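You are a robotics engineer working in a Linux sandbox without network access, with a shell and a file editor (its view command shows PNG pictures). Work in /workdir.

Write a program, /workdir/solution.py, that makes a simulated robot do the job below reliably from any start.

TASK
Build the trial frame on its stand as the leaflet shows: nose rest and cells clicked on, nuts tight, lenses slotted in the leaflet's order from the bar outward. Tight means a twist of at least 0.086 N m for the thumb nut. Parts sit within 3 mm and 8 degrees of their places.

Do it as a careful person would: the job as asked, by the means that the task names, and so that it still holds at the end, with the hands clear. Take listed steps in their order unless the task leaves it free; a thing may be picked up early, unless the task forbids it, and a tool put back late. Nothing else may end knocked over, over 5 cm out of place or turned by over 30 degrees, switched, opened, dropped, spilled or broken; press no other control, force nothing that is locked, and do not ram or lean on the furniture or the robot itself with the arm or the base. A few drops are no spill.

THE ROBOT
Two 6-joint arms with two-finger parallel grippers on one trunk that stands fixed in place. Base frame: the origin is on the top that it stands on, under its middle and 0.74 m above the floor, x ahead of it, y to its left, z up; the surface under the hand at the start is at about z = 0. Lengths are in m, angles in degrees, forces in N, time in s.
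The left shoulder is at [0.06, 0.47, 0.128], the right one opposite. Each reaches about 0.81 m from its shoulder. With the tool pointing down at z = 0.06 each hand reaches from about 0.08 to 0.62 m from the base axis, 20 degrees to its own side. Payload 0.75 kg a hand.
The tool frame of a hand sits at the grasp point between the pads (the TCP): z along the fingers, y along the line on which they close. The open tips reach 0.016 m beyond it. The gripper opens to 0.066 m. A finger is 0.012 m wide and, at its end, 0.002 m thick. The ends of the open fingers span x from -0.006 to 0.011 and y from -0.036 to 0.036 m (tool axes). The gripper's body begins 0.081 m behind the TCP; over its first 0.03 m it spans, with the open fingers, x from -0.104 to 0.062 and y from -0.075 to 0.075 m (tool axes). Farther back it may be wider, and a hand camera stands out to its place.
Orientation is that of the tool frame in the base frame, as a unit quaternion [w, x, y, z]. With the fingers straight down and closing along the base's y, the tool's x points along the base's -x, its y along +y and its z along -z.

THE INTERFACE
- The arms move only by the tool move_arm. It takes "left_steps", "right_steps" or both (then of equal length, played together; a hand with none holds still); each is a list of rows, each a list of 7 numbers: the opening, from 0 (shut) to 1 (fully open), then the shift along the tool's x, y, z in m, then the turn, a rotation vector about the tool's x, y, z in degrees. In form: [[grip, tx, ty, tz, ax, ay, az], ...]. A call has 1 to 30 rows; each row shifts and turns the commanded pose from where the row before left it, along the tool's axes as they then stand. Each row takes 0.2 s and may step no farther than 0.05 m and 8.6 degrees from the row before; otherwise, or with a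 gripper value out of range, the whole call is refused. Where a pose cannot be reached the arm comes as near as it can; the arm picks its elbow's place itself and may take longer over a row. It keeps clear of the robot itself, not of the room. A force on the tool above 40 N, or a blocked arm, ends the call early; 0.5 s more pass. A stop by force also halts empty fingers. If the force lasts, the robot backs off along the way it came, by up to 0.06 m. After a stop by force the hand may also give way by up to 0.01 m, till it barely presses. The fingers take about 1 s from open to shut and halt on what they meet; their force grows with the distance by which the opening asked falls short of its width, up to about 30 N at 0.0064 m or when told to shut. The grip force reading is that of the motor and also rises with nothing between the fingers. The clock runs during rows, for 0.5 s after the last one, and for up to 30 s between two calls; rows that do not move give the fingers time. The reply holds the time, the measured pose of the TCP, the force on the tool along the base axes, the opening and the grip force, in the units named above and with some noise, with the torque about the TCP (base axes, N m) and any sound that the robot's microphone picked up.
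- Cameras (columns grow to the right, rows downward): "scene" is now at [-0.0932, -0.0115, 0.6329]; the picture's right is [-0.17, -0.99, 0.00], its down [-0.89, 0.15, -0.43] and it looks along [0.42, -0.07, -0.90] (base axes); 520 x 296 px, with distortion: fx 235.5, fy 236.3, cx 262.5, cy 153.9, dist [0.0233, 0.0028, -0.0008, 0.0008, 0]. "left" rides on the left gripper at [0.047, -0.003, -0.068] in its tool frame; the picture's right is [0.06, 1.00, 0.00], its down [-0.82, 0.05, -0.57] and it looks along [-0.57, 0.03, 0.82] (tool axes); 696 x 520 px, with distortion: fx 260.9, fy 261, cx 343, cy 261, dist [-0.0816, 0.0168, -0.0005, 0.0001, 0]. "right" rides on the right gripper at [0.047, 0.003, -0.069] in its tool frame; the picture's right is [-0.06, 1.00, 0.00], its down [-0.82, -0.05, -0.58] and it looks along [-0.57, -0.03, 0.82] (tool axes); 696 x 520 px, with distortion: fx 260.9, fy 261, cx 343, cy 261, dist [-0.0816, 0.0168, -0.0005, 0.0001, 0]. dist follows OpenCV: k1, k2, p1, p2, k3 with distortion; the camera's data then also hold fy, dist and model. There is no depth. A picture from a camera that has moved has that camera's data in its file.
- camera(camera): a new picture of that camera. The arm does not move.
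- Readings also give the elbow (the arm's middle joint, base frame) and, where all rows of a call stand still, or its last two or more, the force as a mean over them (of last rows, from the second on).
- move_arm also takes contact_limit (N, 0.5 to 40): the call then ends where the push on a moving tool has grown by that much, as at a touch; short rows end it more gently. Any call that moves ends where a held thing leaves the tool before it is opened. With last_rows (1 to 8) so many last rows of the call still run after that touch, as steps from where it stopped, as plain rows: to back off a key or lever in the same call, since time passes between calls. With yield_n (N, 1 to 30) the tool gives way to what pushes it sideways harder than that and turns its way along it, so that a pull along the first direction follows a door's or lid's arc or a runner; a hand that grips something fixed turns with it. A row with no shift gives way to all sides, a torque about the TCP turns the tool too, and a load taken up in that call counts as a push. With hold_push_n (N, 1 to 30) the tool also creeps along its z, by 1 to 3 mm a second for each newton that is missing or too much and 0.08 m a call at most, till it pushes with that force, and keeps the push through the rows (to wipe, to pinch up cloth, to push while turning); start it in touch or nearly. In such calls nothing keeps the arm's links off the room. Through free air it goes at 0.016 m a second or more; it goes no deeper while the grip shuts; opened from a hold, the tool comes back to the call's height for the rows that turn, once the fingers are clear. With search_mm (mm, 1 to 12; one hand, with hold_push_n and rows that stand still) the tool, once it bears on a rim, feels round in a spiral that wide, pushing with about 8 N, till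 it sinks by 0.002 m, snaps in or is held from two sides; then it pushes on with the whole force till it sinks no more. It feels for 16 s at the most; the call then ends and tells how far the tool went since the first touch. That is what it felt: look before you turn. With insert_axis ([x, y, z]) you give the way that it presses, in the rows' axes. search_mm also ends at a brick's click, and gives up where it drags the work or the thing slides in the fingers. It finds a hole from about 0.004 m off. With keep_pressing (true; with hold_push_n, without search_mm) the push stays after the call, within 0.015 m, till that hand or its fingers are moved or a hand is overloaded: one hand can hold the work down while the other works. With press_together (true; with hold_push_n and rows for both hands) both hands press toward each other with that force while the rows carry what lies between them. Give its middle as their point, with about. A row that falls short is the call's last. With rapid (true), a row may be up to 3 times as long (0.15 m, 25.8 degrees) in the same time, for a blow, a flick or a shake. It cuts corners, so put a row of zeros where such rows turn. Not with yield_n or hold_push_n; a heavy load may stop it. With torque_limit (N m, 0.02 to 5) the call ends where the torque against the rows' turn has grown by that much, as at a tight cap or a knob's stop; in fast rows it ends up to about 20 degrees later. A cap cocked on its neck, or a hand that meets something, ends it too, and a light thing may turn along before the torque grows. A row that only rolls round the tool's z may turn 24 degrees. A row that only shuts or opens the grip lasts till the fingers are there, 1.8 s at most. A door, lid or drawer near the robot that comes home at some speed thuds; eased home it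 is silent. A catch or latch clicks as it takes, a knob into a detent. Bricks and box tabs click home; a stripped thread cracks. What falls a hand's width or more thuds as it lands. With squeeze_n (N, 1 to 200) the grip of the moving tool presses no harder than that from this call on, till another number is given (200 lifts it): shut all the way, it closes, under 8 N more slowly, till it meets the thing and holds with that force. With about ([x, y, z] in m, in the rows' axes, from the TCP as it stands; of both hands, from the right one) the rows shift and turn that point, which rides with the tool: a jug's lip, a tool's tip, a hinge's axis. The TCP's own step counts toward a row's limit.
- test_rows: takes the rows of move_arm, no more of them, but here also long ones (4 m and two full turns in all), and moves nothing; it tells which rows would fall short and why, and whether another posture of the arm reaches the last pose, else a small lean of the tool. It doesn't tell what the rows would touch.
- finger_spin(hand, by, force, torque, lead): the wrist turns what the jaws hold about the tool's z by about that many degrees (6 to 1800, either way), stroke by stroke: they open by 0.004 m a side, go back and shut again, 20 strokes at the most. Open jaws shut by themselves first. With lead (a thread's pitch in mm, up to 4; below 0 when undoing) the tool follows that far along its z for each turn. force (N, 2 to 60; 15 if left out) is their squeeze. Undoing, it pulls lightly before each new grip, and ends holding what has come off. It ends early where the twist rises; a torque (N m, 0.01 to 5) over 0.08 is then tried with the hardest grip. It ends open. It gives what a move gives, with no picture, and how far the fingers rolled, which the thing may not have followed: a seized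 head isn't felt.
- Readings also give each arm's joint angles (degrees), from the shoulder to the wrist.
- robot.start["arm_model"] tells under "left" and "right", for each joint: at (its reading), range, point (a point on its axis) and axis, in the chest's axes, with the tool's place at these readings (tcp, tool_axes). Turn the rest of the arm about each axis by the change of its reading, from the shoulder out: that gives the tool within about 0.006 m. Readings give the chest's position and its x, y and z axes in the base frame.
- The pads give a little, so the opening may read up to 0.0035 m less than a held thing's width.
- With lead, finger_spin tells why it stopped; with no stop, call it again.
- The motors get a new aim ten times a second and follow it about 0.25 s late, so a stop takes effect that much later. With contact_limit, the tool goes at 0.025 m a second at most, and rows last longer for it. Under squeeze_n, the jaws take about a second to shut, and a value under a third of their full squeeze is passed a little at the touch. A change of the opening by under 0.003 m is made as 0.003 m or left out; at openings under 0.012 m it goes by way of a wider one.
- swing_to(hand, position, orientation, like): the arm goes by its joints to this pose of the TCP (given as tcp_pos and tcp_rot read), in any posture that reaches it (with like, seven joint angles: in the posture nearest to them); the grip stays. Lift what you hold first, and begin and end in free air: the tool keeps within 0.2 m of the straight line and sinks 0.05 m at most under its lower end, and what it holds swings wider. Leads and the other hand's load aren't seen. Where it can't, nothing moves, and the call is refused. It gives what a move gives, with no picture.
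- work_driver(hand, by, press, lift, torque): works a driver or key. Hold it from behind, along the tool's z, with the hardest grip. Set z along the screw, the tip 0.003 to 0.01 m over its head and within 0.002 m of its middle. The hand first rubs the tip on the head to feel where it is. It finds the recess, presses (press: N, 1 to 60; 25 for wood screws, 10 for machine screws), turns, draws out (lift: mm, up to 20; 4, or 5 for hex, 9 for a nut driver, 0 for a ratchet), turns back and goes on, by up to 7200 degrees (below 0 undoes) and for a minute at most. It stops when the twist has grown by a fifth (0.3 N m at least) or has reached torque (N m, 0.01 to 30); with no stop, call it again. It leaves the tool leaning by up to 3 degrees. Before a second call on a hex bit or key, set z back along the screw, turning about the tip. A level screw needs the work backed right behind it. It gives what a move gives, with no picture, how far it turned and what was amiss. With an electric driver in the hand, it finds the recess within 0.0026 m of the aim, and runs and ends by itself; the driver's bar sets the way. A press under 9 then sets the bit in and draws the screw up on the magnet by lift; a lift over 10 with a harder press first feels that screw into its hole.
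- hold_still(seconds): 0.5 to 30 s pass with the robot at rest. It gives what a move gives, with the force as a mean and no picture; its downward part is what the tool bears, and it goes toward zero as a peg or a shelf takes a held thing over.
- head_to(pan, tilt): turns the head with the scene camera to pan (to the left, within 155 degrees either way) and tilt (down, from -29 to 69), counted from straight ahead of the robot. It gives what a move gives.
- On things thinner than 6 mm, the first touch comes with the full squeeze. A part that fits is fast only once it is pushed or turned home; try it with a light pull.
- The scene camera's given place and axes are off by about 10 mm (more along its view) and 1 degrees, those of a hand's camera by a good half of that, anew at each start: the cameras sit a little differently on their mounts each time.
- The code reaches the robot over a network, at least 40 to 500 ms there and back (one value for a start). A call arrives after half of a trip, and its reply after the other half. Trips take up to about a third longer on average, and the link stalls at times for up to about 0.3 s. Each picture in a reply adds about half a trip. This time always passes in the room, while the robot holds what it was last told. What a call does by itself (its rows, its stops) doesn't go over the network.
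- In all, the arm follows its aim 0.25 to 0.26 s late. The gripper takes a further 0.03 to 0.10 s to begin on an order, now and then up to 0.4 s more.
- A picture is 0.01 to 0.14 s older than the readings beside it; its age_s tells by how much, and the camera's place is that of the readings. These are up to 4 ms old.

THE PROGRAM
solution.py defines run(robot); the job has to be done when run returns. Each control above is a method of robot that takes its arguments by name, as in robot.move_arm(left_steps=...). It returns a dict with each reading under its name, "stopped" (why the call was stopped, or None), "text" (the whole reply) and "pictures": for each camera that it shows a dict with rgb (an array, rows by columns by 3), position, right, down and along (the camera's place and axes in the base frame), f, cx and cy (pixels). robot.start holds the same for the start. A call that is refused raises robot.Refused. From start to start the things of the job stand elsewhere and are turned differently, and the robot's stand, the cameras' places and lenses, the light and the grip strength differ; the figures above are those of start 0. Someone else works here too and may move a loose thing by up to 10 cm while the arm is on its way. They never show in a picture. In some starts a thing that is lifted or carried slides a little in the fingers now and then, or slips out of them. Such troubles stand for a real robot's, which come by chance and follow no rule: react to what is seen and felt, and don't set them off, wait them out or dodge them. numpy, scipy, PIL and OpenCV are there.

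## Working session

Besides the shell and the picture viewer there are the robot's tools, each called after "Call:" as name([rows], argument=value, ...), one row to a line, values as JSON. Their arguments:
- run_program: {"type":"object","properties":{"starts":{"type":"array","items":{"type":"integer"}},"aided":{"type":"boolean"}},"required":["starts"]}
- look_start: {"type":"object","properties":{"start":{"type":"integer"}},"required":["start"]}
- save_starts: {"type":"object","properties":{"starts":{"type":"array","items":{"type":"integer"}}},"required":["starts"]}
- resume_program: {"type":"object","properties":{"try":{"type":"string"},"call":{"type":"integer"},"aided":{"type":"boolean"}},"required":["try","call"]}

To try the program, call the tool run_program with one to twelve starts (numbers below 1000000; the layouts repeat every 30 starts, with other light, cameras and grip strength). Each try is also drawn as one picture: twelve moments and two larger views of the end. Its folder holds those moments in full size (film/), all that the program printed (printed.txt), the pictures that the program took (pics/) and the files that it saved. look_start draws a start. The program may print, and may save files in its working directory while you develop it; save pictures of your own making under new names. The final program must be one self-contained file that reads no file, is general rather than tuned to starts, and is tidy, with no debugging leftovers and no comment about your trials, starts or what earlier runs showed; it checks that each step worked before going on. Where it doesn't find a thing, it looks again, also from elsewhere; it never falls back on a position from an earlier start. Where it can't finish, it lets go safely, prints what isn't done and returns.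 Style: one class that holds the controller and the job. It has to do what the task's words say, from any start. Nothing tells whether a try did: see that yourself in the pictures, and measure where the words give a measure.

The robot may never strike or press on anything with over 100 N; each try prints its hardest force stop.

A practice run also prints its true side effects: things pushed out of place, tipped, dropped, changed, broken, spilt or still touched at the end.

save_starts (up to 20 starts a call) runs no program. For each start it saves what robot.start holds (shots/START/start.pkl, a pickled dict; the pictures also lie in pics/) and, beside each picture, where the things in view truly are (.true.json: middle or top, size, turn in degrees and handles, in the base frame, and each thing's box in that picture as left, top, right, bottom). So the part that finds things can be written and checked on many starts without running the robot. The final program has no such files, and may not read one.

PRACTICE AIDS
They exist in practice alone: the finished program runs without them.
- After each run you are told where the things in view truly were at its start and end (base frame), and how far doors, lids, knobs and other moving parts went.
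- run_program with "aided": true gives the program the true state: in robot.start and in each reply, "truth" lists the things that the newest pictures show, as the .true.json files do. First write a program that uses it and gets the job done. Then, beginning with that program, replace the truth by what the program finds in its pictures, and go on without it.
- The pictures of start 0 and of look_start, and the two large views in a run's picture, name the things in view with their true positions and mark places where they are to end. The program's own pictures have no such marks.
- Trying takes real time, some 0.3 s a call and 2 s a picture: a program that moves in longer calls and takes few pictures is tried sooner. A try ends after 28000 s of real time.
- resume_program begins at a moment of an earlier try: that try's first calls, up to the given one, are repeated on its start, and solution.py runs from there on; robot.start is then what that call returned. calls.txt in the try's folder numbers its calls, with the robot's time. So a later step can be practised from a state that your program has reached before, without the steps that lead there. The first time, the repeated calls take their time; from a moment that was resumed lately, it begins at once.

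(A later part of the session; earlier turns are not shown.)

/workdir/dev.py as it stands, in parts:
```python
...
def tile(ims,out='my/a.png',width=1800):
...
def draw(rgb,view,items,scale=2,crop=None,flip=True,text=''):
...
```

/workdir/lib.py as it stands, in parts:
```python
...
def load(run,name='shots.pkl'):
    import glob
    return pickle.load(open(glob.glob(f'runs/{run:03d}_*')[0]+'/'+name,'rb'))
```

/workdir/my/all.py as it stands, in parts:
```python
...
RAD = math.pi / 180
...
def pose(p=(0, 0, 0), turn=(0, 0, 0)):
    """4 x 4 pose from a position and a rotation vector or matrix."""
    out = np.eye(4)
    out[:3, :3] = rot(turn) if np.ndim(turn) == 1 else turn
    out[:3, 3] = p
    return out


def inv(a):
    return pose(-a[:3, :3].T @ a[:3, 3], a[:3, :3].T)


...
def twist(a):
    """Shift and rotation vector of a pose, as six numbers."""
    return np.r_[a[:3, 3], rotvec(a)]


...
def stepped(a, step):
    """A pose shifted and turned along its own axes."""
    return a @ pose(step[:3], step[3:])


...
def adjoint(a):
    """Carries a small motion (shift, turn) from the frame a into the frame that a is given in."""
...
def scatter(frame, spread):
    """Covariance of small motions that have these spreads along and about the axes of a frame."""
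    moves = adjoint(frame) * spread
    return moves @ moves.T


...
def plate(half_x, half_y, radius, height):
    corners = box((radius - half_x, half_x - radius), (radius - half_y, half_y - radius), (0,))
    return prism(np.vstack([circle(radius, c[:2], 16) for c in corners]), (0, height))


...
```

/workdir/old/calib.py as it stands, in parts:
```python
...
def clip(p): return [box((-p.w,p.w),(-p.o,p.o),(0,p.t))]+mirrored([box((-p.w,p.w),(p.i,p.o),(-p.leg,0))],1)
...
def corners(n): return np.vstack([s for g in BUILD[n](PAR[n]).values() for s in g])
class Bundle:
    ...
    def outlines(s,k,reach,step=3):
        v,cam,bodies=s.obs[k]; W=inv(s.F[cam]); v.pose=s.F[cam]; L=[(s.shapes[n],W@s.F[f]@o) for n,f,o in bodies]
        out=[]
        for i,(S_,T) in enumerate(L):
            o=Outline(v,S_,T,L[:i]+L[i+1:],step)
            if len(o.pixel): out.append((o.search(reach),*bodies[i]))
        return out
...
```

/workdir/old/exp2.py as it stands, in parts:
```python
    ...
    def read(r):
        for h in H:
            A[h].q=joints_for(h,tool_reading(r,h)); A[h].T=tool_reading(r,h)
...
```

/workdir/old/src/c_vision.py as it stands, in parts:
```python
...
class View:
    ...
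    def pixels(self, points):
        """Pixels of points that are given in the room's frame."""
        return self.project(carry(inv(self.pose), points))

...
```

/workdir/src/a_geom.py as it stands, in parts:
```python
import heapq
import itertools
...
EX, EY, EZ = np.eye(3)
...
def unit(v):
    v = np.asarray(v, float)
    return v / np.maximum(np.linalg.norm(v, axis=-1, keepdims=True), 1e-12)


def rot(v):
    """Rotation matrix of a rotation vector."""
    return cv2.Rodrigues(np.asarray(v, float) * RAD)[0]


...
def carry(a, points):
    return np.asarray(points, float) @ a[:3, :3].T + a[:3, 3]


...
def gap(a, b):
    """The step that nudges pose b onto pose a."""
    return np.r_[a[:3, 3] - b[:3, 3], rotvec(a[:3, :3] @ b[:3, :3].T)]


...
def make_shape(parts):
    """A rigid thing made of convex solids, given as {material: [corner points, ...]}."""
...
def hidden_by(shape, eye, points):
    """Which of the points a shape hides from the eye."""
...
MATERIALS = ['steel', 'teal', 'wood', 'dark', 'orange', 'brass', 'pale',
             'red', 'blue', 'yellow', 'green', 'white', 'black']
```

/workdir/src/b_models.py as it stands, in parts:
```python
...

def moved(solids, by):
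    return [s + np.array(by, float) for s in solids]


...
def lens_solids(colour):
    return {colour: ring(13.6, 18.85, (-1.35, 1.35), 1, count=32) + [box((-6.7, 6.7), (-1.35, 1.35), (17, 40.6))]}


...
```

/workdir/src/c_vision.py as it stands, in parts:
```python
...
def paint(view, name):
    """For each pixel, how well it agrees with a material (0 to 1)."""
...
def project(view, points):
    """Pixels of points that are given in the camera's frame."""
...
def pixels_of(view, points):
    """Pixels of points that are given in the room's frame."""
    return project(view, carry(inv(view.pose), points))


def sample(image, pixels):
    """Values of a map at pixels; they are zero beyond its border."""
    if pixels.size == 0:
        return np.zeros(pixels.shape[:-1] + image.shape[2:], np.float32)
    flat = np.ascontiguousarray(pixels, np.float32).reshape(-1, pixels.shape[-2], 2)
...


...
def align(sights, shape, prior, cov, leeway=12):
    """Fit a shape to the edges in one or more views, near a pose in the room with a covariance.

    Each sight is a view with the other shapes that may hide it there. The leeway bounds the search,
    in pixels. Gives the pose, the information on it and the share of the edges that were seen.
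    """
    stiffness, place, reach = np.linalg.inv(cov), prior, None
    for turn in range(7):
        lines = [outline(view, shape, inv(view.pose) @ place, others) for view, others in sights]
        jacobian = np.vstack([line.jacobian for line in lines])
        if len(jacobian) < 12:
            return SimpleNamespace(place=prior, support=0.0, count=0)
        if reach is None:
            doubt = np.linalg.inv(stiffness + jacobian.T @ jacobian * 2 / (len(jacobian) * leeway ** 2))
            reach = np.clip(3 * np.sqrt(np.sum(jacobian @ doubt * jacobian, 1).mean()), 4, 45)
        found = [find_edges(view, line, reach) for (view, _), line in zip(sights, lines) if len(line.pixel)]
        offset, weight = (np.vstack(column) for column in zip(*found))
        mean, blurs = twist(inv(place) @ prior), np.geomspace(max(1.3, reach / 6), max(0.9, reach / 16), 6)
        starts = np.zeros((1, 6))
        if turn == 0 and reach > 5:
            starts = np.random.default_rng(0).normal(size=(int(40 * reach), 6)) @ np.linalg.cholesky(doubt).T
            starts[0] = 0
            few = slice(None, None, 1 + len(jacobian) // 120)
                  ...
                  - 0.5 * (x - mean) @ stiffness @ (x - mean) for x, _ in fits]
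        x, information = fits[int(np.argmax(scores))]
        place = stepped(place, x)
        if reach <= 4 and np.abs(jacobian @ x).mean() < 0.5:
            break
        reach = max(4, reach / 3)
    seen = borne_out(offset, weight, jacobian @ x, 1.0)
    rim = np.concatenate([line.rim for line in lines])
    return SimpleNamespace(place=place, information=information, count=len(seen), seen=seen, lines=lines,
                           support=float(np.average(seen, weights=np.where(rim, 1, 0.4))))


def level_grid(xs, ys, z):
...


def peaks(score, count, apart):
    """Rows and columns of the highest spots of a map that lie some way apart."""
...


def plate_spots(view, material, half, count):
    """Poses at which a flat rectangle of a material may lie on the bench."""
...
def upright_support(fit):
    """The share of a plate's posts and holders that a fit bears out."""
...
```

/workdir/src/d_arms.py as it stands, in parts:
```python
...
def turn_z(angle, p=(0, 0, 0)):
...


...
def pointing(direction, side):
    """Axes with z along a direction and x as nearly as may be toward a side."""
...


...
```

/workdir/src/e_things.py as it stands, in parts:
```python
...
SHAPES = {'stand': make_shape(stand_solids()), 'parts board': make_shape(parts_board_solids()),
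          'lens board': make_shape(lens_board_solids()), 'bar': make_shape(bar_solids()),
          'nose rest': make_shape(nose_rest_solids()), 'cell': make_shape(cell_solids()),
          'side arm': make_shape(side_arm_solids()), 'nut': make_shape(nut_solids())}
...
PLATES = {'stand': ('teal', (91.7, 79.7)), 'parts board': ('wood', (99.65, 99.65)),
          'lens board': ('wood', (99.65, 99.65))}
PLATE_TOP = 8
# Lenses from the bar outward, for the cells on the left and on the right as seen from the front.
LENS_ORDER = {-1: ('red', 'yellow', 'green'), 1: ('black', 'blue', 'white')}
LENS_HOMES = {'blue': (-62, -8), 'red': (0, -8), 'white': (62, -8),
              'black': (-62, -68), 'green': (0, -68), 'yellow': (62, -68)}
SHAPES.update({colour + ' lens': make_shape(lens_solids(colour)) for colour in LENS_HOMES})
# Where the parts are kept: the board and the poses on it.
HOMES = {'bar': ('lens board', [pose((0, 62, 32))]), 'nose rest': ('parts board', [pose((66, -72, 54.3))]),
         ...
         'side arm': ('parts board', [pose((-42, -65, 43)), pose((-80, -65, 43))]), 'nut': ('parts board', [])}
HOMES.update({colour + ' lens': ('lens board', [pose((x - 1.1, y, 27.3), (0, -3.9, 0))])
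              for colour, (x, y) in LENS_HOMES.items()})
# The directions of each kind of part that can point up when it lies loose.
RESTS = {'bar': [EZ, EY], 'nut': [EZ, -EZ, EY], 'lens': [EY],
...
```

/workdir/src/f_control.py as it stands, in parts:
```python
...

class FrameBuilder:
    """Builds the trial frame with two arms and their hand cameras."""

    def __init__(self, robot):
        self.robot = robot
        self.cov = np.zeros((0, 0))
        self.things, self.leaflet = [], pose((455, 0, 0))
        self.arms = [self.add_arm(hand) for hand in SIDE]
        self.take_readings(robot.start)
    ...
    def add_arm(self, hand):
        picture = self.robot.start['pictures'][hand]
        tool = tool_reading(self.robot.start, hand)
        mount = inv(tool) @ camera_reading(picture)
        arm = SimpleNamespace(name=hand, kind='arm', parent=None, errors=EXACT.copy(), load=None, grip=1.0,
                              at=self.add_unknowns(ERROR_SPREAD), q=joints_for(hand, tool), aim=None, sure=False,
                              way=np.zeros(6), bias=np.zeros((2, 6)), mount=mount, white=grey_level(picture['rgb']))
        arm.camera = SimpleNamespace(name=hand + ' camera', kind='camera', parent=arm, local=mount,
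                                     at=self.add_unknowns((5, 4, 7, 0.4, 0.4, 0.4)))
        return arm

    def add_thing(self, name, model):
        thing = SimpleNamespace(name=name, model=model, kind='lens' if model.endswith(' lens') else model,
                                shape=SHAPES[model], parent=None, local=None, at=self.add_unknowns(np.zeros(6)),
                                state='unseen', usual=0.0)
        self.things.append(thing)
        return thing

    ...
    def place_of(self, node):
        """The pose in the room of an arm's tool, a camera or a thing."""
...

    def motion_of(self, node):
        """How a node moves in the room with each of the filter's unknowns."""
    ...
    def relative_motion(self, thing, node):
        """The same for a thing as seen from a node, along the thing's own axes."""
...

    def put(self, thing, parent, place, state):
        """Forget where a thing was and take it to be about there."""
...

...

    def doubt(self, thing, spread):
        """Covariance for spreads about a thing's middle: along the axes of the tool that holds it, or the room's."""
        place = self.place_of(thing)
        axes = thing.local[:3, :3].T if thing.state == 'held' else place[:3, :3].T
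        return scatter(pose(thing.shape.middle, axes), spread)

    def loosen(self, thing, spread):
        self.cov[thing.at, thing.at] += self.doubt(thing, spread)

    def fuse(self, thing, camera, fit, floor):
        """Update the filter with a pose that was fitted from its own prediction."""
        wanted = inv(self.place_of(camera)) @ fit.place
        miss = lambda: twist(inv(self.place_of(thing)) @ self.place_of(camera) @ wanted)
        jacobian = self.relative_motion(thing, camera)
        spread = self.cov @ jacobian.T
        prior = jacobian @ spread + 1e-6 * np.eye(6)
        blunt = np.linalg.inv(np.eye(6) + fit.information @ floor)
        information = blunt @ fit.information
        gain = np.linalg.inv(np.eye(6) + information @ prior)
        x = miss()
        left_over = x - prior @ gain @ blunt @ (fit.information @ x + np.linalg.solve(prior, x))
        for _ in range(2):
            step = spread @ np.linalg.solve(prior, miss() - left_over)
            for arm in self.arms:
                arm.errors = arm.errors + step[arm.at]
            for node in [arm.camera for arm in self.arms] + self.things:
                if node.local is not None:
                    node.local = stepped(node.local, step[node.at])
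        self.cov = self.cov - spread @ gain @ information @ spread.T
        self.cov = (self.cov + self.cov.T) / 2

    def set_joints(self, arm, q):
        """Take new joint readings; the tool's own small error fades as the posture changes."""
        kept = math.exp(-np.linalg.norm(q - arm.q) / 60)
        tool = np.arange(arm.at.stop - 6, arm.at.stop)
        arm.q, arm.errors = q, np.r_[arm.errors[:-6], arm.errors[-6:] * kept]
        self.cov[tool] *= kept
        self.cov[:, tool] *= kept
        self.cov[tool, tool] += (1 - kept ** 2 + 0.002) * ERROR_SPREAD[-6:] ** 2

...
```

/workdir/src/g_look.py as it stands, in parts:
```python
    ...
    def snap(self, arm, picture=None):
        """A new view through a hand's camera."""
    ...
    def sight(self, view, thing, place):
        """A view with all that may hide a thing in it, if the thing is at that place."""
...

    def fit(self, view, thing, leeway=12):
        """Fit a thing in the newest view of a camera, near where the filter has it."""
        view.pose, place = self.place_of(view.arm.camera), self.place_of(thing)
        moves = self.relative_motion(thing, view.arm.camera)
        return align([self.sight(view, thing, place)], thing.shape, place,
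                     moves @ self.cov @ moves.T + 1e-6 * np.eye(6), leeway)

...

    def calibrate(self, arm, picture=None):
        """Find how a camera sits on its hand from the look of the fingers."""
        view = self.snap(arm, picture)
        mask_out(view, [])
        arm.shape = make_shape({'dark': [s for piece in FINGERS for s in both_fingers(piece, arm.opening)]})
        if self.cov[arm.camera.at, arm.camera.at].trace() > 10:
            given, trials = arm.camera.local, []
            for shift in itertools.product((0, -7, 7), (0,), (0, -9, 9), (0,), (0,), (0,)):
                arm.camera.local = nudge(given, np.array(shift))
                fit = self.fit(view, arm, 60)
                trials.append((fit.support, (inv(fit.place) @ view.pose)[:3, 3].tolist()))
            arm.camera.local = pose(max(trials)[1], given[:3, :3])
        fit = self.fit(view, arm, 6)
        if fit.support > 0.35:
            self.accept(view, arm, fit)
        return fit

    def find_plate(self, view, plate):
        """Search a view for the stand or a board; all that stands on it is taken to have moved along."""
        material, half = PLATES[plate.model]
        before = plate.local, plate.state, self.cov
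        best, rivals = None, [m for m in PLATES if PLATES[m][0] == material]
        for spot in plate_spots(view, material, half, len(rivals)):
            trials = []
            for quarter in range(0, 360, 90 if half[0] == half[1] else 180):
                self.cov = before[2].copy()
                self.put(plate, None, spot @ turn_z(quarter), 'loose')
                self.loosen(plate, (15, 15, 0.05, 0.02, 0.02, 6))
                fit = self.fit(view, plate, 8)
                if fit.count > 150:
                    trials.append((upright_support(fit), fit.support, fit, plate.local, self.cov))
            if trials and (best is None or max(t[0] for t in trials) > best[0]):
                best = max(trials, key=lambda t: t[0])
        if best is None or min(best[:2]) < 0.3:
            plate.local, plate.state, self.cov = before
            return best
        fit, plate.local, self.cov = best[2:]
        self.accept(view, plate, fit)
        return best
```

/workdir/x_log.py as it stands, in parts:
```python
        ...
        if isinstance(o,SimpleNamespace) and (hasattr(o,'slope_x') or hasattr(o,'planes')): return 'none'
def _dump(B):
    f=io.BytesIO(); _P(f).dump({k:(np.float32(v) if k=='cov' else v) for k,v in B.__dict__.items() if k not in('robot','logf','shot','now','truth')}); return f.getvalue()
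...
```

```bash
cd /workdir
python - <<'E'
s=open('/workdir/src/c_vision.py').read()
s=s.replace("""    return SimpleNamespace(place=place, information=information, count=len(seen), seen=seen, lines=lines,
                           support=float(np.average(seen, weights=np.where(rim, 1, 0.4))))""","""    return SimpleNamespace(place=place, information=information, pull=stiffness @ (x - mean), lines=lines,
                           count=len(seen), seen=seen, support=np.average(seen, weights=np.where(rim, 1, 0.4)))""")
s=s.replace("in pixels. Gives the pose, the information on it and the share of the edges that were seen.","in pixels. Gives the pose, the edges' information and pull there, and the share of them that was seen.")
open('/workdir/src/c_vision.py','w').write(s)
s=open('/workdir/src/f_control.py').read()
i,j=s.index("    def fuse("),s.index("    def set_joints")
s=s[:i]+'''    def fuse(self, thing, camera, fit, floor, gate):
        """Update the filter with a fitted pose, unless that is too far from what the filter expects."""
        wanted = inv(self.place_of(camera)) @ fit.place

        def miss():
            return twist(inv(self.place_of(thing)) @ self.place_of(camera) @ wanted)

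        jacobian = self.relative_motion(thing, camera)
        spread = self.cov @ jacobian.T
        prior = jacobian @ spread + 1e-6 * np.eye(6)
        blunt = np.linalg.inv(np.eye(6) + fit.information @ floor)
        information = blunt @ fit.information
        gain = np.linalg.inv(np.eye(6) + information @ prior)
        shift = prior @ gain @ (information @ miss() + blunt @ fit.pull)
        left_over = miss() - shift
        fit.surprise = shift @ np.linalg.solve(prior, shift) + left_over @ information @ left_over
        if fit.surprise > gate:
            return False
        for _ in range(2):
            step = spread @ np.linalg.solve(prior, miss() - left_over)
            for arm in self.arms:
                arm.errors = arm.errors + step[arm.at]
            for node in [arm.camera for arm in self.arms] + self.things:
                if node.local is not None:
                    node.local = stepped(node.local, step[node.at])
        self.cov = self.cov - spread @ gain @ information @ spread.T
        self.cov = (self.cov + self.cov.T) / 2
        return True

'''+s[j:]
open('/workdir/src/f_control.py','w').write(s)
s=open('/workdir/src/g_look.py').read()
i,j=s.index("    def fit("),s.index("    def calibrate")
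s=s[:i]+'''    def fit(self, view, thing, leeway=12, place=None, spread=np.zeros(6)):
        """Fit a thing in the newest view of a camera, near where the filter has it or near a place."""
        view.pose = self.place_of(view.arm.camera)
        place = self.place_of(thing) if place is None else place
        moves = adjoint(inv(place)) @ (self.motion_of(thing if thing.state != 'unseen' else None)
                                       - self.motion_of(view.arm.camera))
        cov = moves @ self.cov @ moves.T + self.doubt(thing, spread, place) + 1e-6 * np.eye(6)
        return align([self.sight(view, thing, place)], thing.shape, place, cov, leeway)

    def accept(self, view, thing, fit, gate=math.inf):
        """Take a fit into the filter, allowing for what is not exact in the shapes and the lens."""
        ray = thing.shape.middle - (inv(fit.place) @ view.pose)[:3, 3]
        far, size = np.linalg.norm(ray), thing.shape.radius
        side = 0.1 + far / 1200
        turn = side / size / RAD
        floor = scatter(pose(thing.shape.middle, pointing(ray, (0.6, 0.7, 0.4))),
                        (side, side, side * max(1.5, far / size), 2 * turn, 2 * turn, turn))
        taken = self.fuse(thing, view.arm.camera, fit, floor, gate)
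        view.pose = self.place_of(view.arm.camera)
        return taken

    def shift_to(self, view, thing, fit, spread):
        """A thing is found somewhere else than where it was."""
        seen = inv(view.pose) @ fit.place
        self.put(thing, thing.parent, fit.place, 'loose' if thing.state == 'unseen' else thing.state)
        moves = self.relative_motion(thing, view.arm.camera)
        self.cov[thing.at, thing.at] = self.doubt(thing, spread)
        self.accept(view, thing, fit)

'''+s[j:]
s=s.replace("        seen = inv(view.pose) @ fit.place\n","").replace("        moves = self.relative_motion(thing, view.arm.camera)\n        self.cov[thing.at, thing.at] = self.doubt(thing, spread)\n","        self.loosen(thing, spread)\n")
i=s.index("    def find_plate")
s=s[:i]+'''    def find_plate(self, view, plate):
        """Search a view for the stand or a board; all that stands on it is taken to have moved along."""
        material, half = PLATES[plate.model]
        riders = [t for t in self.things if t.state != 'unseen' and self.rides_on(t, plate)]
        fits = [self.fit(view, plate, 8, spot @ turn_z(quarter), (15, 15, 0, 0, 0, 6))
                for spot in plate_spots(view, material, half, 2)
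                for quarter in range(0, 360, 90 if half[0] == half[1] else 180)]
        best = max((f for f in fits if f.count > 250 and f.support > 0.48), key=upright_support, default=None)
        if best is None or upright_support(best) < 0.33:
            return False
        if plate.state == 'unseen' or not self.accept(view, plate, best, 30):
            self.shift_to(view, plate, best, (60, 60, 0, 0, 0, 20))
        return True
'''
s=s.replace("        riders = [t for t in self.things if t.state != 'unseen' and self.rides_on(t, plate)]\n","")
open('/workdir/src/g_look.py','w').write(s)
s=open('/workdir/src/f_control.py').read()
s=s.replace('''    def doubt(self, thing, spread):
        """Covariance for spreads about a thing's middle: along the axes of the tool that holds it, or the room's."""
        place = self.place_of(thing)
''','''    def doubt(self, thing, spread, place):
        """Covariance for spreads about a thing's middle: along the axes of the tool that holds it, or the room's."""
''').replace("self.doubt(thing, spread)\n","self.doubt(thing, spread, self.place_of(thing))\n").replace("kind='arm', parent=None,","kind='arm', state='free', parent=None,")
open('/workdir/src/f_control.py','w').write(s)
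E
cat >> dev.py <<'E'
import io,os,json
class _U(pickle.Unpickler):
    def persistent_load(s,k): return SHAPES.get(k)
def folder(run,start): return f'/workdir/runs/{run:03d}_start{start}'
def entries(run,start):
    f=open(folder(run,start)+'/log.pkl','rb'); E=[]
    files=sorted(p for p in glob.glob(folder(run,start)+'/pics/*.png') if not os.path.basename(p).startswith('000') and 'scene' not in p)
    while True:
        try: e=pickle.load(f)
        except Exception: return E
        e['file']=None if e['picture']['png'] is not None else files[e['shot']-1] if e['shot']<=len(files) else None; E.append(e)
def pic(e):
    p=dict(e['picture']); p['rgb']=cv2.imdecode(p['png'],1) if p['png'] is not None else cv2.imread(e['file'])[:,:,::-1]; return p
def restore(e):
    B=FrameBuilder.__new__(FrameBuilder); B.__dict__=_U(io.BytesIO(e['state'])).load(); B.cov=np.float64(B.cov); B.robot=None
    return B,B.arms[e['arm']=='right']
E
cat > t1.py <<'E'
exec(open('dev.py').read())
print(sorted(os.listdir(folder(17,0)+'/pics')))
def replay(s,verbose=False):
    E=entries(17,s); B,_=restore(E[0]); V=[]; out=[]
    for e in E:
        b,_=restore(e)
        for a,c in zip(B.arms,b.arms): B.set_joints(a,c.q); a.opening=c.opening
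        a=B.arms[e['arm']=='right']; p=pic(e)
        if 'calibrate' in e['where']:
            f=B.calibrate(a,p); out.append(('cal',f.support,f.surprise)); continue
        v=B.snap(a,p); v.rgb=p['rgb']; v.truth=e['truth']; V.append(v)
        for pl in B.plates:
            f=B.fit(v,pl) if pl.state!='unseen' else None
            if f and f.count>100 and f.support>0.5:
                d=twist(inv(B.place_of(pl))@f.place); ok=B.accept(v,pl,f,30); out.append((pl.name,f.support,f.surprise,d[2]))
                if ok: continue
            if not f or f.count>250: r=B.find_plate(v,pl); out.append(('find '+pl.name,r,0))
    return B,V,out
if __name__=='__main__':
  A={}
  for s in (0,1,2,3,4,6,9,12,19,20,21,24):
    B,V,out=replay(s); print(s,' '.join(f"{o[0][:6]}:{o[1]:.2f}/{o[2]:.0f}" for o in out if o[0][0] in 'cf' or o[2]>15))
    for o in out[-10:]:
        if len(o)>3: A.setdefault(o[0],[]).append(o[1:])
  for k,v in A.items(): print(k,np.mean(v,0),np.std(v,0))
E
python t1.py
```

```text
['000_left.json', '000_left.png', '000_right.json', '000_right.png', '000_scene.json', '000_scene.png', '005_right.json', '005_right.png', '006_right.json', '006_right.png', '008_left.json', '008_left.png', '009_left.json', '009_left.png', '012_left.json', '012_left.png', '014_left.json', '014_left.png', '016_left.json', '016_left.png', '019_left.json', '019_left.png', '022_right.json', '022_right.png']Traceback (most recent call last):
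  File "/workdir/t1.py", line 22, in <module>
    B,V,out=replay(s); print(s,' '.join(f"{o[0][:6]}:{o[1]:.2f}/{o[2]:.0f}" for o in out if o[0][0] in 'cf' or o[2]>15))
            ~~~~~~^^^
  File "/workdir/t1.py", line 10, in replay
    f=B.calibrate(a,p); out.append(('cal',f.support,f.surprise)); continue
  File "/workdir/my/all.py", line 1057, in calibrate
    fit = self.fit(view, arm, 60)
  File "/workdir/my/all.py", line 1025, in fit
    moves = adjoint(inv(place)) @ (self.motion_of(thing if thing.state != 'unseen' else None)
                                                           ^^^^^^^^^^^
AttributeError: 'types.SimpleNamespace' object has no attribute 'state'. Did you mean: 'shape'?
```

```bash
cd /workdir && sed -i "s/    return B,B.arms\[e\['arm'\]=='right'\]/    for a in B.arms: a.state='free'\n&/" dev.py && python t1.py | tail -n +2
```

```text
0 cal:0.75/1 cal:0.76/0 find s:0.00/0 find p:0.00/0 find l:1.00/0 cal:0.69/2 find s:1.00/0 find p:1.00/0 cal:0.65/2 find l:1.00/0 find s:0.00/0 find l:1.00/0Traceback (most recent call last):
  File "/workdir/t1.py", line 22, in <module>
    B,V,out=replay(s); print(s,' '.join(f"{o[0][:6]}:{o[1]:.2f}/{o[2]:.0f}" for o in out if o[0][0] in 'cf' or o[2]>15))
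            ~~~~~~^^^
  File "/workdir/t1.py", line 10, in replay
    f=B.calibrate(a,p); out.append(('cal',f.support,f.surprise)); continue
                                                    ^^^^^^^^^^
AttributeError: 'types.SimpleNamespace' object has no attribute 'surprise'
```

```bash
cd /workdir && sed -i "s/f.support,f.surprise)); continue/f.support,getattr(f,'surprise',-1))); continue/; s/if not f or f.count>250: r=B.find_plate(v,pl); out.append(('find '+pl.name,r,0))/if not f or f.count>250: r=B.find_plate(v,pl); out.append(('find '+pl.name,r,100*f.support if f else 0))/; s/^print(sorted.*//" t1.py && python t1.py
```

```text
0 cal:0.75/1 cal:0.76/0 find s:0.00/0 find p:0.00/0 find l:1.00/0 cal:0.69/2 find s:1.00/0 find p:1.00/0 cal:0.65/2 find l:1.00/45 find s:0.00/23 find l:1.00/36
1 cal:0.59/2 cal:0.52/4 find s:0.00/0 find p:1.00/0 find l:1.00/0 cal:0.52/1 find s:1.00/0 parts :0.62/39 find p:1.00/62 cal:0.34/-1 find l:0.00/18 stand:0.55/82 find s:0.00/55 find l:1.00/43
2 cal:0.62/2 cal:0.64/3 find s:1.00/0 find p:1.00/0 find l:1.00/0 cal:0.41/0 cal:0.52/2
3 cal:0.73/2 cal:0.75/2 find s:1.00/0 find p:1.00/0 find l:1.00/0 cal:0.63/2 cal:0.45/2 lens b:0.63/18
4 cal:0.72/1 cal:0.59/2 find s:1.00/0 find p:1.00/0 find l:1.00/0 cal:0.60/1 cal:0.51/2 find l:0.00/22 lens b:0.56/26
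6 cal:0.60/2 cal:0.70/1 find s:1.00/0 find p:1.00/0 find l:1.00/0 cal:0.52/3 cal:0.45/1 find s:0.00/24 find l:1.00/42
9 cal:0.68/1 cal:0.61/1 find s:1.00/0 find p:1.00/0 find l:1.00/0 cal:0.47/1 cal:0.42/3
12 cal:0.72/4 cal:0.65/0 find s:1.00/0 find p:1.00/0 find l:1.00/0 cal:0.47/1 cal:0.46/3 find s:0.00/42 parts :0.76/17 lens b:0.61/19
19 cal:0.72/1 cal:0.72/5 find s:1.00/0 find p:1.00/0 find l:1.00/0 cal:0.71/1 cal:0.55/5
20 cal:0.67/0 cal:0.64/1 find s:1.00/0 find p:1.00/0 find l:1.00/0 cal:0.56/3 cal:0.45/2 find s:1.00/28
21 cal:0.76/4 cal:0.69/1 find s:1.00/0 find p:1.00/0 find l:1.00/0 cal:0.65/2 cal:0.61/2 find l:0.00/23 find s:0.00/24 lens b:0.67/41 find l:1.00/67
24 cal:0.45/1 cal:0.56/0 find s:1.00/0 find p:1.00/0 find l:1.00/0 cal:0.40/2 cal:0.35/-1
lens board [ 0.62  8.03 -0.08] [0.06 8.59 3.55]
stand [0.72 6.76 0.22] [ 0.07 12.37  2.47]
parts board [0.64 3.99 0.06] [0.06 3.4  1.06]
```

```bash
cd /workdir && cat >> src/c_vision.py <<'E'


def edge_maps(view, known):
    """How strong the edges of a view are in eight directions, apart from those along known outlines."""
    mask = np.zeros(view.grey.shape, np.uint8)
    for line in known:
        mask[tuple(line.pixel.round().astype(int).T[::-1])] = 1
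    fresh = view.clear * (1 - 0.8 * cv2.dilate(mask, np.ones((3, 3))))
    xx, xy, yy = (np.sum(a * b, 2) / (view.grey + 50) ** 2 for a, b in (
        (view.slope_x, view.slope_x), (view.slope_x, view.slope_y), (view.slope_y, view.slope_y)))
    maps = []
    for k in range(8):
        c, s = math.cos(k * math.pi / 8), math.sin(k * math.pi / 8)
        contrast = np.maximum(5 * (c * c * xx + 2 * c * s * xy + s * s * yy) - 4 * (xx + yy), 0)
        maps.append(cv2.GaussianBlur(np.float32(contrast / (contrast + 0.06 ** 2) * fresh), (0, 0), 1.0))
    return maps


def top_outline(shape, rest, count):
    """Some of the level edges that a resting shape shows from above: points, inward directions, materials."""
    point, tangent, inward = carry(rest, shape.point), *(v @ rest[:3, :3].T for v in (shape.tangent, shape.inward))
    up1, up2 = shape.n1 @ rest[2, :3] > 0.05, shape.n2 @ rest[2, :3] > 0.05
    k = np.flatnonzero((up1 ^ up2) & (np.abs(tangent[:, 2]) < 0.6))
    k = k[~hidden_by(shape, carry(inv(rest), 3000 * EZ), shape.point[k])]
    k = k[np.argsort(shape.rank[k] / shape.length[k])[:count]]
    across = unit(np.cross(tangent[k], EZ))
    return point[k], across * np.where(np.sum(across * inward[k], 1) < 0, -1, 1)[:, None], shape.material[k]


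def sweep(views, edges, shape, rests, low, high, count):
    """The likeliest poses of a shape that lies on the bench or on a plate, between two corners."""
    cell, layer = 2.0, 4.0
    pad = int(shape.radius / cell) + 3
    xs, ys = (np.arange(a - pad * cell, b + pad * cell, cell) for a, b in zip(low, high))
    middle = np.r_[(low + high) / 2, 0]

    @functools.cache
    def seen_from(level):
        pixels = [pixels_of(view, level_grid(xs, ys, level * layer)) for view in views]
        return pixels, 255 / np.maximum(sum(sample(view.clear, p) for view, p in zip(views, pixels)), 1)

    @functools.cache
    def evidence(level, channel):
        (pixels, scale), total = seen_from(level), 0
        for view, maps, p in zip(views, edges, pixels):
            if isinstance(channel, str):
                total += sample(paint(view, channel) * view.clear, p)
            else:
                dx, dy = np.diff(pixels_of(view, [middle, middle + rot((0, 0, 22.5 * channel)) @ EY]), axis=0)[0]
                total += sample(maps[round(math.atan2(dx, -dy) * 8 / math.pi) % 8], p)
        return np.uint16(total * scale)

    def mean_over(points, channels):
        total = np.zeros((len(ys) - 2 * pad, len(xs) - 2 * pad), np.uint16)
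        for (x, y, level), channel in zip((points / (cell, cell, layer)).round().astype(int).tolist(), channels):
            total += evidence(level, channel)[pad + y:y - pad, pad + x:x - pad]
        return total * np.float32(1 / 255 / len(points))

    found = []
    for rest in rests:
        point, inward, material = top_outline(shape, rest, 70)
        for yaw, level in itertools.product(np.linspace(0, 360, int(1.3 * shape.radius), False), (0, PLATE_TOP)):
            turn = turn_z(yaw, (0, 0, level))
            at, towards = carry(turn, point), inward @ turn[:3, :3].T
            channels = np.round(np.arctan2(towards[:, 1], towards[:, 0]) * 8 / math.pi).astype(int) % 8
            score = (mean_over(at, channels.tolist())
                     * mean_over((at + 1.5 * towards)[::3], [MATERIALS[m] for m in material[::3]]))
            found += [(score[r, c], pose((xs[c + pad], ys[r + pad], 0)) @ turn @ rest) for r, c in peaks(score, 3, 5)]
    best = []
    for _, place in sorted(found, key=lambda f: -f[0]):
        near = [b for b in best if np.linalg.norm(carry(b, shape.middle) - carry(place, shape.middle)) < 12]
        if len(near) < 6 and all(np.linalg.norm(gap(b, place)[3:]) > 25 for b in near):
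            best.append(place)
        if len(best) == count:
            break
    return best
E
sed -i 's/^import heapq/import functools\nimport heapq/' src/a_geom.py
python - <<'E'
s=open('/workdir/src/c_vision.py').read()
s=s.replace("            reach = np.clip(3 * np","            widest = reach = np.clip(3 * np").replace("count=len(seen), seen=seen, support=","count=len(seen), seen=seen, reach=widest,\n                           support=").replace("support=0.0, count=0)","support=0.0, count=0, reach=0)")
open('/workdir/src/c_vision.py','w').write(s)
s=open('/workdir/src/e_things.py').read()
s=s.replace("PLATE_TOP = 8\n","")
i,j=s.index("LENS_HOMES = "),s.index("# Where the parts")
s=s[:i]+"SHAPES.update({colour + ' lens': make_shape(lens_solids(colour)) for side in LENS_ORDER.values() for colour in side})\n"+s[j:]
i,j=s.index("HOMES.update({colour"),s.index("# The directions of each")
s=s[:i]+"HOMES['lens'] = 'lens board', [pose((x, y, 27.3)) for x in (-62, 0, 62) for y in (-8, -68)]\n"+s[j:]
open('/workdir/src/e_things.py','w').write(s)
s=open('/workdir/src/b_models.py').read()
s=s.replace("def moved(solids","PLATE_TOP = 8\n\n\ndef moved(solids",1).replace("99.65","99.8")
open('/workdir/src/b_models.py','w').write(s)
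s=open('/workdir/src/g_look.py').read()
s=s.replace("f.count > 250 and f.support > 0.48","f.count > 330 and f.support > 0.48")
s+='''
    def in_view(self, view, thing):
        """The share of a thing that lies in the clear part of a view."""
        points = carry(inv(view.pose) @ self.place_of(thing), thing.shape.cloud[::1 + len(thing.shape.cloud) // 200])
        return np.mean(sample(view.clear, project(view, points)) * (points[:, 2] > 15))

    def track_plates(self, view):
        """Follow the stand and the boards in a new view; gives those that it shows where they now are."""
        seen = []
        for plate in sorted(self.plates, key=lambda p: 1 if p.state == 'unseen' else -self.in_view(view, p)):
            if plate.state != 'unseen':
                if self.in_view(view, plate) < 0.08:
                    continue
                self.loosen(plate, (0.15, 0.15, 0, 0, 0, 0.05))
                fit = self.fit(view, plate)
                if fit.count < 50 + 10 * fit.reach and fit.support > 0.45:
                    continue
                if fit.support > 0.45 and self.accept(view, plate, fit, 30):
                    seen.append(plate)
                    continue
            if self.find_plate(view, plate):
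                seen.append(plate)
        return seen
'''
open('/workdir/src/g_look.py','w').write(s)
E
sed -i 's/99.65/99.8/g' src/e_things.py
cat > t1.py <<'E'
exec(open('dev.py').read())
def replay(s,run=17):
    E=entries(run,s); B,_=restore(E[0]); V=[]; out=[]
    for k,e in enumerate(E):
        b,_=restore(e)
        for a,c in zip(B.arms,b.arms): B.set_joints(a,c.q); a.opening=c.opening
        a=B.arms[e['arm']=='right']; p=pic(e)
        if 'calibrate' in e['where']:
            if k<2: B.calibrate(a,p)
            continue
        v=B.snap(a,p); v.rgb=p['rgb']; v.truth=e['truth']; V.append(v)
        out.append(''.join(pl.name[0] for pl in B.track_plates(v)))
    return B,V,out
S12=(0,1,2,3,4,6,9,12,19,20,21,24)
if __name__=='__main__':
  for s in S12:
    t=time.time(); B,V,out=replay(s); print(s,out,round(time.time()-t,1),B.arms[0].errors[:6])
    for v in V: v.arm=v.arm.name; v.hand=[]
    pickle.dump((B.__dict__|{'robot':None},[(v.rgb,v.pose,v.truth,v.clear>0.5,v.arm,v.focal,v.centre,v.dist) for v in V]),open(f'my/sv{s}.pkl','wb'))
E
python t1.py
```

```text
0 ['l', 'ls', '', 's', 's', 'ls', 'ls'] 5.0 [-0.22  0.91 -2.13 -0.29  1.44  0.95]
1 ['pl', 's', '', 's', 'ps', 'lps', 'l'] 6.6 [-0.11 -1.23 -0.37 -0.    2.25 -2.78]
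2 ['spl', 'spl', 'ls', 'spl', 'psl', 'lps', 'ls'] 3.3 [-1.2   0.13  0.05  4.05 -0.9  -3.21]
3 ['spl', 'spl', 'ls', 'sp', 'psl', 'slp', 'ls'] 3.0 [-0.05  0.27 -0.28 -1.74  1.81 -2.3 ]
4 ['spl', 'psl', '', 's', 'ps', 'lps', 'l'] 3.9 [ 0.2  -0.82  0.66  2.41 -1.36 -0.6 ]
6 ['spl', 'sl', 'l', 'ps', 'ps', 'lps', 'ls'] 3.5 [-0.2  -1.16 -0.09  1.69  0.14 -3.29]
9 ['spl', 'psl', 'l', 'ps', 'ps', 'lps', 'ls'] 3.2 [ 0.27 -1.09  0.62 -1.89 -0.25 -0.15]
12 ['spl', 'spl', 's', 'p', 'ps', 'slp', 'lsp'] 3.8 [-0.1  -0.91  0.79  0.21 -3.99 -1.59]
19 ['sl', 'slp', '', 'sp', 'ps', 'slp', 'ls'] 3.2 [ 0.03 -0.01  0.58 -2.05  2.09 -0.29]
20 ['spl', 'spl', 'ls', 'sp', 'ps', 'slp', 'ls'] 3.0 [-0.43 -1.46  0.14  2.53 -0.89 -2.77]
21 ['spl', 'spl', '', 'psl', 'psl', 'slp', 'l'] 4.0 [-0.27 -1.57 -0.4   0.15 -0.71  0.06]
24 ['sl', 'slp', 'ls', 'sp', 'psl', 'slp', 'ls'] 3.2 [ 0.34 -0.6   0.44 -2.53 -2.06  1.62]
```

```bash
cd /workdir && cat > t2.py <<'E'
exec(open('t1.py').read().split("if __name__")[0])
ims=[]
def fp(self,view,plate):
    material, half = PLATES[plate.model]
    fits = [self.fit(view, plate, 8, spot @ turn_z(quarter), (15, 15, 0, 0, 0, 6))
                for spot in plate_spots(view, material, half, 2)
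                for quarter in range(0, 360, 90 if half[0] == half[1] else 180)]
    fits=[f for f in fits if f.count]
    r=old(self,view,plate)
    if not r and fits:
        print(plate.name,[(f.count,round(float(f.support),2),round(float(upright_support(f)),2)) for f in fits]); f=max(fits,key=upright_support)
        ims.append(draw(view.rgb,view,[(plate.shape,f.place)],1,text=plate.name)[220:])
    return r
old=FrameBuilder.find_plate; FrameBuilder.find_plate=fp
for s in(0,1): replay(s)
tile(ims[:12],width=2100)
E
python t2.py
```

```text
stand [(651, 0.31, 0.06), (635, 0.28, 0.02)]
parts board [(372, 0.59, 0.1), (390, 0.62, 0.19), (378, 0.6, 0.12), (391, 0.57, 0.08), (225, 0.42, 0.2), (283, 0.44, 0.26), (255, 0.53, 0.29), (240, 0.72, 0.55)]
parts board [(303, 0.37, 0.15), (268, 0.49, 0.27), (244, 0.34, 0.15), (332, 0.3, 0.19), (394, 0.38, 0.07), (412, 0.39, 0.11), (388, 0.36, 0.05), (407, 0.47, 0.31)]
lens board [(432, 0.27, 0.14), (357, 0.35, 0.18), (360, 0.37, 0.11), (186, 0.64, 0.2)]
parts board [(215, 0.38, 0.08), (172, 0.46, 0.05), (231, 0.36, 0.07), (234, 0.3, 0.01)]
parts board [(438, 0.41, 0.12), (347, 0.45, 0.04), (354, 0.43, 0.15), (363, 0.46, 0.08)]
parts board [(475, 0.3, 0.05), (468, 0.3, 0.1), (443, 0.29, 0.05), (473, 0.35, 0.21)]
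parts board [(251, 0.37, 0.25), (236, 0.4, 0.26), (275, 0.34, 0.17), (251, 0.32, 0.26), (528, 0.22, 0.1), (523, 0.25, 0.14), (543, 0.23, 0.04), (460, 0.34, 0.2)]
parts board [(538, 0.39, 0.12), (488, 0.39, 0.08), (544, 0.36, 0.05), (531, 0.37, 0.05)]
stand [(524, 0.32, 0.04), (539, 0.33, 0.06)]
lens board [(235, 0.53, 0.16), (435, 0.4, 0.17), (472, 0.35, 0.29), (414, 0.37, 0.12), (335, 0.51, 0.2), (388, 0.31, 0.11), (296, 0.75, 0.51), (215, 0.65, 0.15)]
lens board [(474, 0.27, 0.21), (500, 0.2, 0.09), (341, 0.25, 0.1), (380, 0.28, 0.12)]
lens board [(612, 0.29, 0.05), (614, 0.35, 0.14), (594, 0.24, 0.13), (687, 0.31, 0.09)]
stand [(353, 0.27, 0.09), (314, 0.39, 0.23), (211, 0.13, 0.07), (243, 0.13, 0.07)]
```

View /workdir/my/a.png

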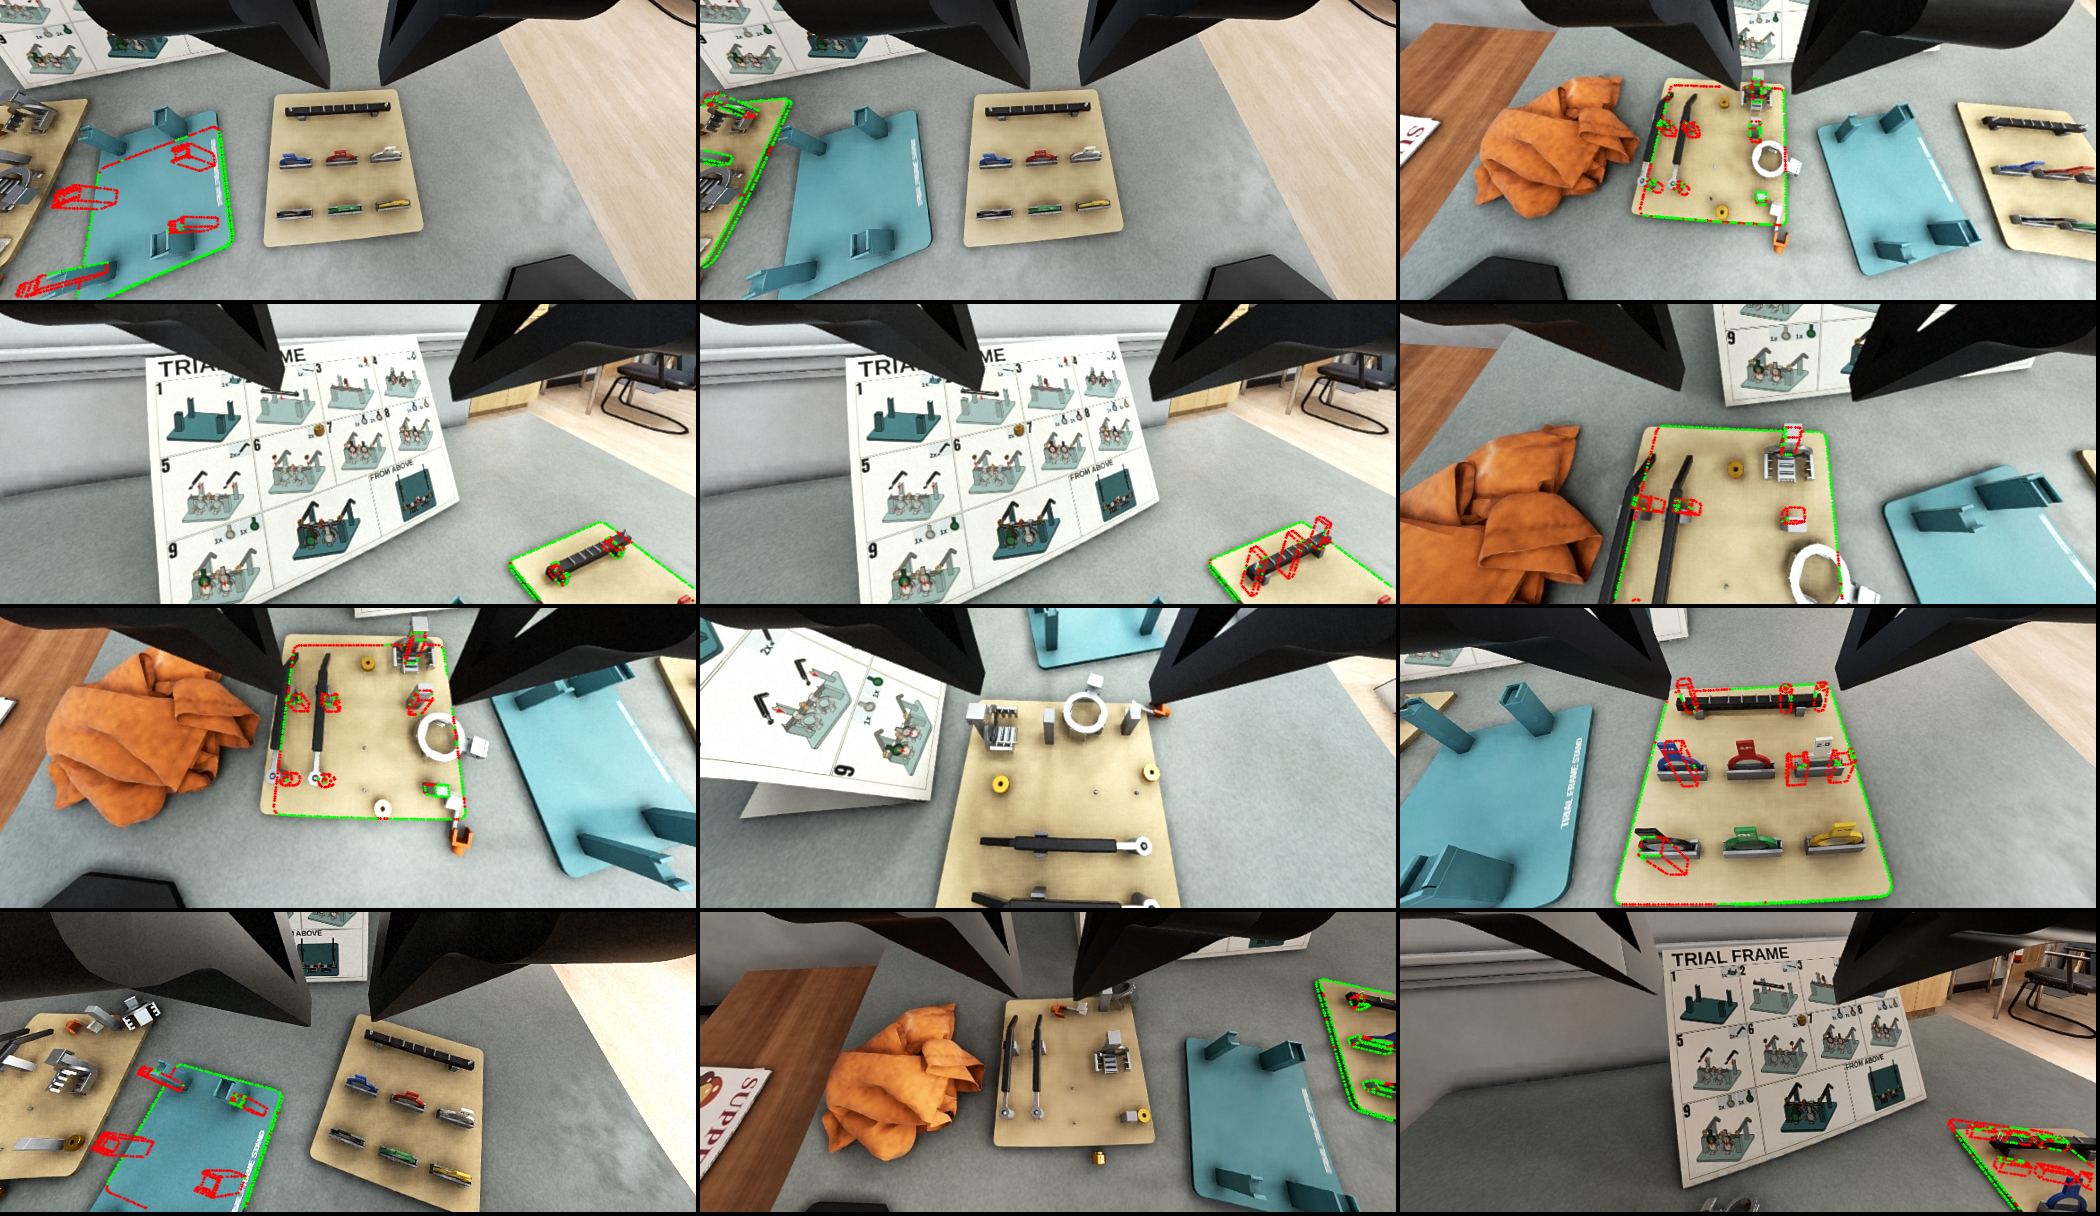

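```bash
cd /workdir && python - <<'E'
s=open('/workdir/src/g_look.py').read()
i=s.index("    def find_plate")
s=s[:i]+'''    def in_view(self, view, thing):
        """The share of a thing that lies in the clear part of a view."""
        cloud = thing.shape.cloud[::1 + len(thing.shape.cloud) // 200]
        points = carry(inv(view.pose) @ self.place_of(thing), cloud)
        return np.mean(sample(view.clear, project(view, points)) * (points[:, 2] > 15))

    def plate_fit(self, view, plate):
        """The best fit of the stand or a board anywhere in a view, or None."""
        material, half = PLATES[plate.model]
        fits = [self.fit(view, plate, 12, spot @ turn_z(quarter), (15, 15, 0, 0, 0, 6))
                for spot in plate_spots(view, material, half, 2)
                for quarter in range(0, 360, 90 if half[0] == half[1] else 180)]
        best = max((f for f in fits if f.count > 300 and f.support > 0.5), key=upright_support, default=None)
        return best if best and upright_support(best) > 0.35 else None

    def find_plates(self, view, wanted):
        """Search a view for plates, the plainest first; what stands on one is taken to have moved with it."""
        seen = []
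        while True:
            fits = [(plate, self.plate_fit(view, plate)) for plate in wanted if plate not in seen]
            fits = [(plate, fit) for plate, fit in fits if fit]
            if not fits:
                return seen
            plate, fit = max(fits, key=lambda f: f[1].support * min(f[1].count, 450))
            if plate.state == 'unseen' or not self.accept(view, plate, fit, 30):
                self.shift_to(view, plate, fit, (60, 60, 0, 0, 0, 20))
            seen.append(plate)

    def track_plates(self, view):
        """Follow the stand and the boards in a new view; gives those that it shows."""
        seen, missing = [], [plate for plate in self.plates if plate.state == 'unseen']
        for plate in sorted((p for p in self.plates if p not in missing), key=lambda p: -self.in_view(view, p)):
            if self.in_view(view, plate) < 0.08:
                continue
            self.loosen(plate, (0.15, 0.15, 0, 0, 0, 0.05))
            fit = self.fit(view, plate)
            if fit.support > 0.45 and fit.count > 50 + fit.reach ** 2 and self.accept(view, plate, fit, 30):
                seen.append(plate)
            elif fit.count > 150:
                missing.append(plate)
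        return seen + self.find_plates(view, missing)
'''
open('/workdir/src/g_look.py','w').write(s)
s=open('/workdir/src/f_control.py').read()
s=s.replace('''class FrameBuilder:''','''class Node(SimpleNamespace):
    """An arm, a camera or a thing; each equals only itself."""
    __eq__, __ne__, __hash__ = object.__eq__, object.__ne__, object.__hash__


class FrameBuilder:''').replace("arm = SimpleNamespace(name=hand, kind='arm'","arm = Node(name=hand, kind='arm'").replace("arm.camera = SimpleNamespace(","arm.camera = Node(").replace("thing = SimpleNamespace(name=name","thing = Node(name=name")
open('/workdir/src/f_control.py','w').write(s)
s=open('/workdir/dev.py').read()
s=s.replace("    def persistent_load(s,k): return SHAPES.get(k)\n","    def persistent_load(s,k): return SHAPES.get(k)\n    def find_class(s,m,n): return Node if n in('Node','SimpleNamespace') else super().find_class(m,n)\n")
open('/workdir/dev.py','w').write(s)
s=open('/workdir/x_log.py').read()
s=s.replace("def _dump(B):","    def reducer_override(s,o):\n        return (SimpleNamespace,(),o.__dict__) if isinstance(o,Node) else NotImplemented\ndef _dump(B):")
open('/workdir/x_log.py','w').write(s)
E
python t1.py
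```

```text
0 ['l', 'ls', '', 's', 's', 'ls', 'ls'] 7.6 [-0.22  0.94 -2.14 -0.29  1.44  0.94]
1 ['lp', 'sp', '', 'ps', 'ps', 'ps', 'l'] 9.1 [ 0.04 -1.54 -0.33 -0.15  2.68 -2.96]
2 ['slp', 'lsp', 'ls', 'spl', 'psl', 'lps', 'ls'] 7.4 [-1.22  0.06 -0.02  4.05 -0.75 -3.14]
3 ['slp', 'lsp', '', 'sp', 'psl', 'slp', 'ls'] 7.1 [-0.07  0.03  0.18 -1.71  1.49 -2.29]
4 ['lp', 'slp', '', 'ps', 'psl', 'lps', 'ls'] 9.3 [-0.01 -0.68  0.    1.75  0.16 -0.78]
6 ['ls', 'spl', '', 'ps', 'ps', 'lps', 'l'] 9.9 [-1.15 -0.81  0.16  1.92  0.17 -2.97]
9 ['lsp', 'ps', '', 'ps', 'ps', 'lps', 'ls'] 7.4 [ 0.35 -0.8   0.32 -2.04 -0.06 -0.11]
12 ['slp', 'spl', '', 'sp', 'ps', 'slp', 'lps'] 10.3 [ 0.39 -0.46  0.52 -0.02 -4.25 -1.39]
19 ['slp', 'lsp', '', 'sp', 'ps', 'slp', 'ls'] 6.7 [-0.   -0.15  0.72 -2.    2.05 -0.3 ]
20 ['slp', 'slp', '', 'sp', 'psl', 'slp', 'ls'] 8.0 [-0.42 -0.92 -0.45  2.26 -0.94 -2.04]
21 ['slp', 'slp', '', 'psl', 'psl', 'slp', 'l'] 8.0 [ 0.23 -1.47 -0.49  0.29 -0.5  -0.  ]
24 ['slp', 'sl', '', 'sp', 'psl', 'slp', 'ls'] 7.7 [ 0.52 -0.37  0.55 -2.35 -2.57  1.89]
```

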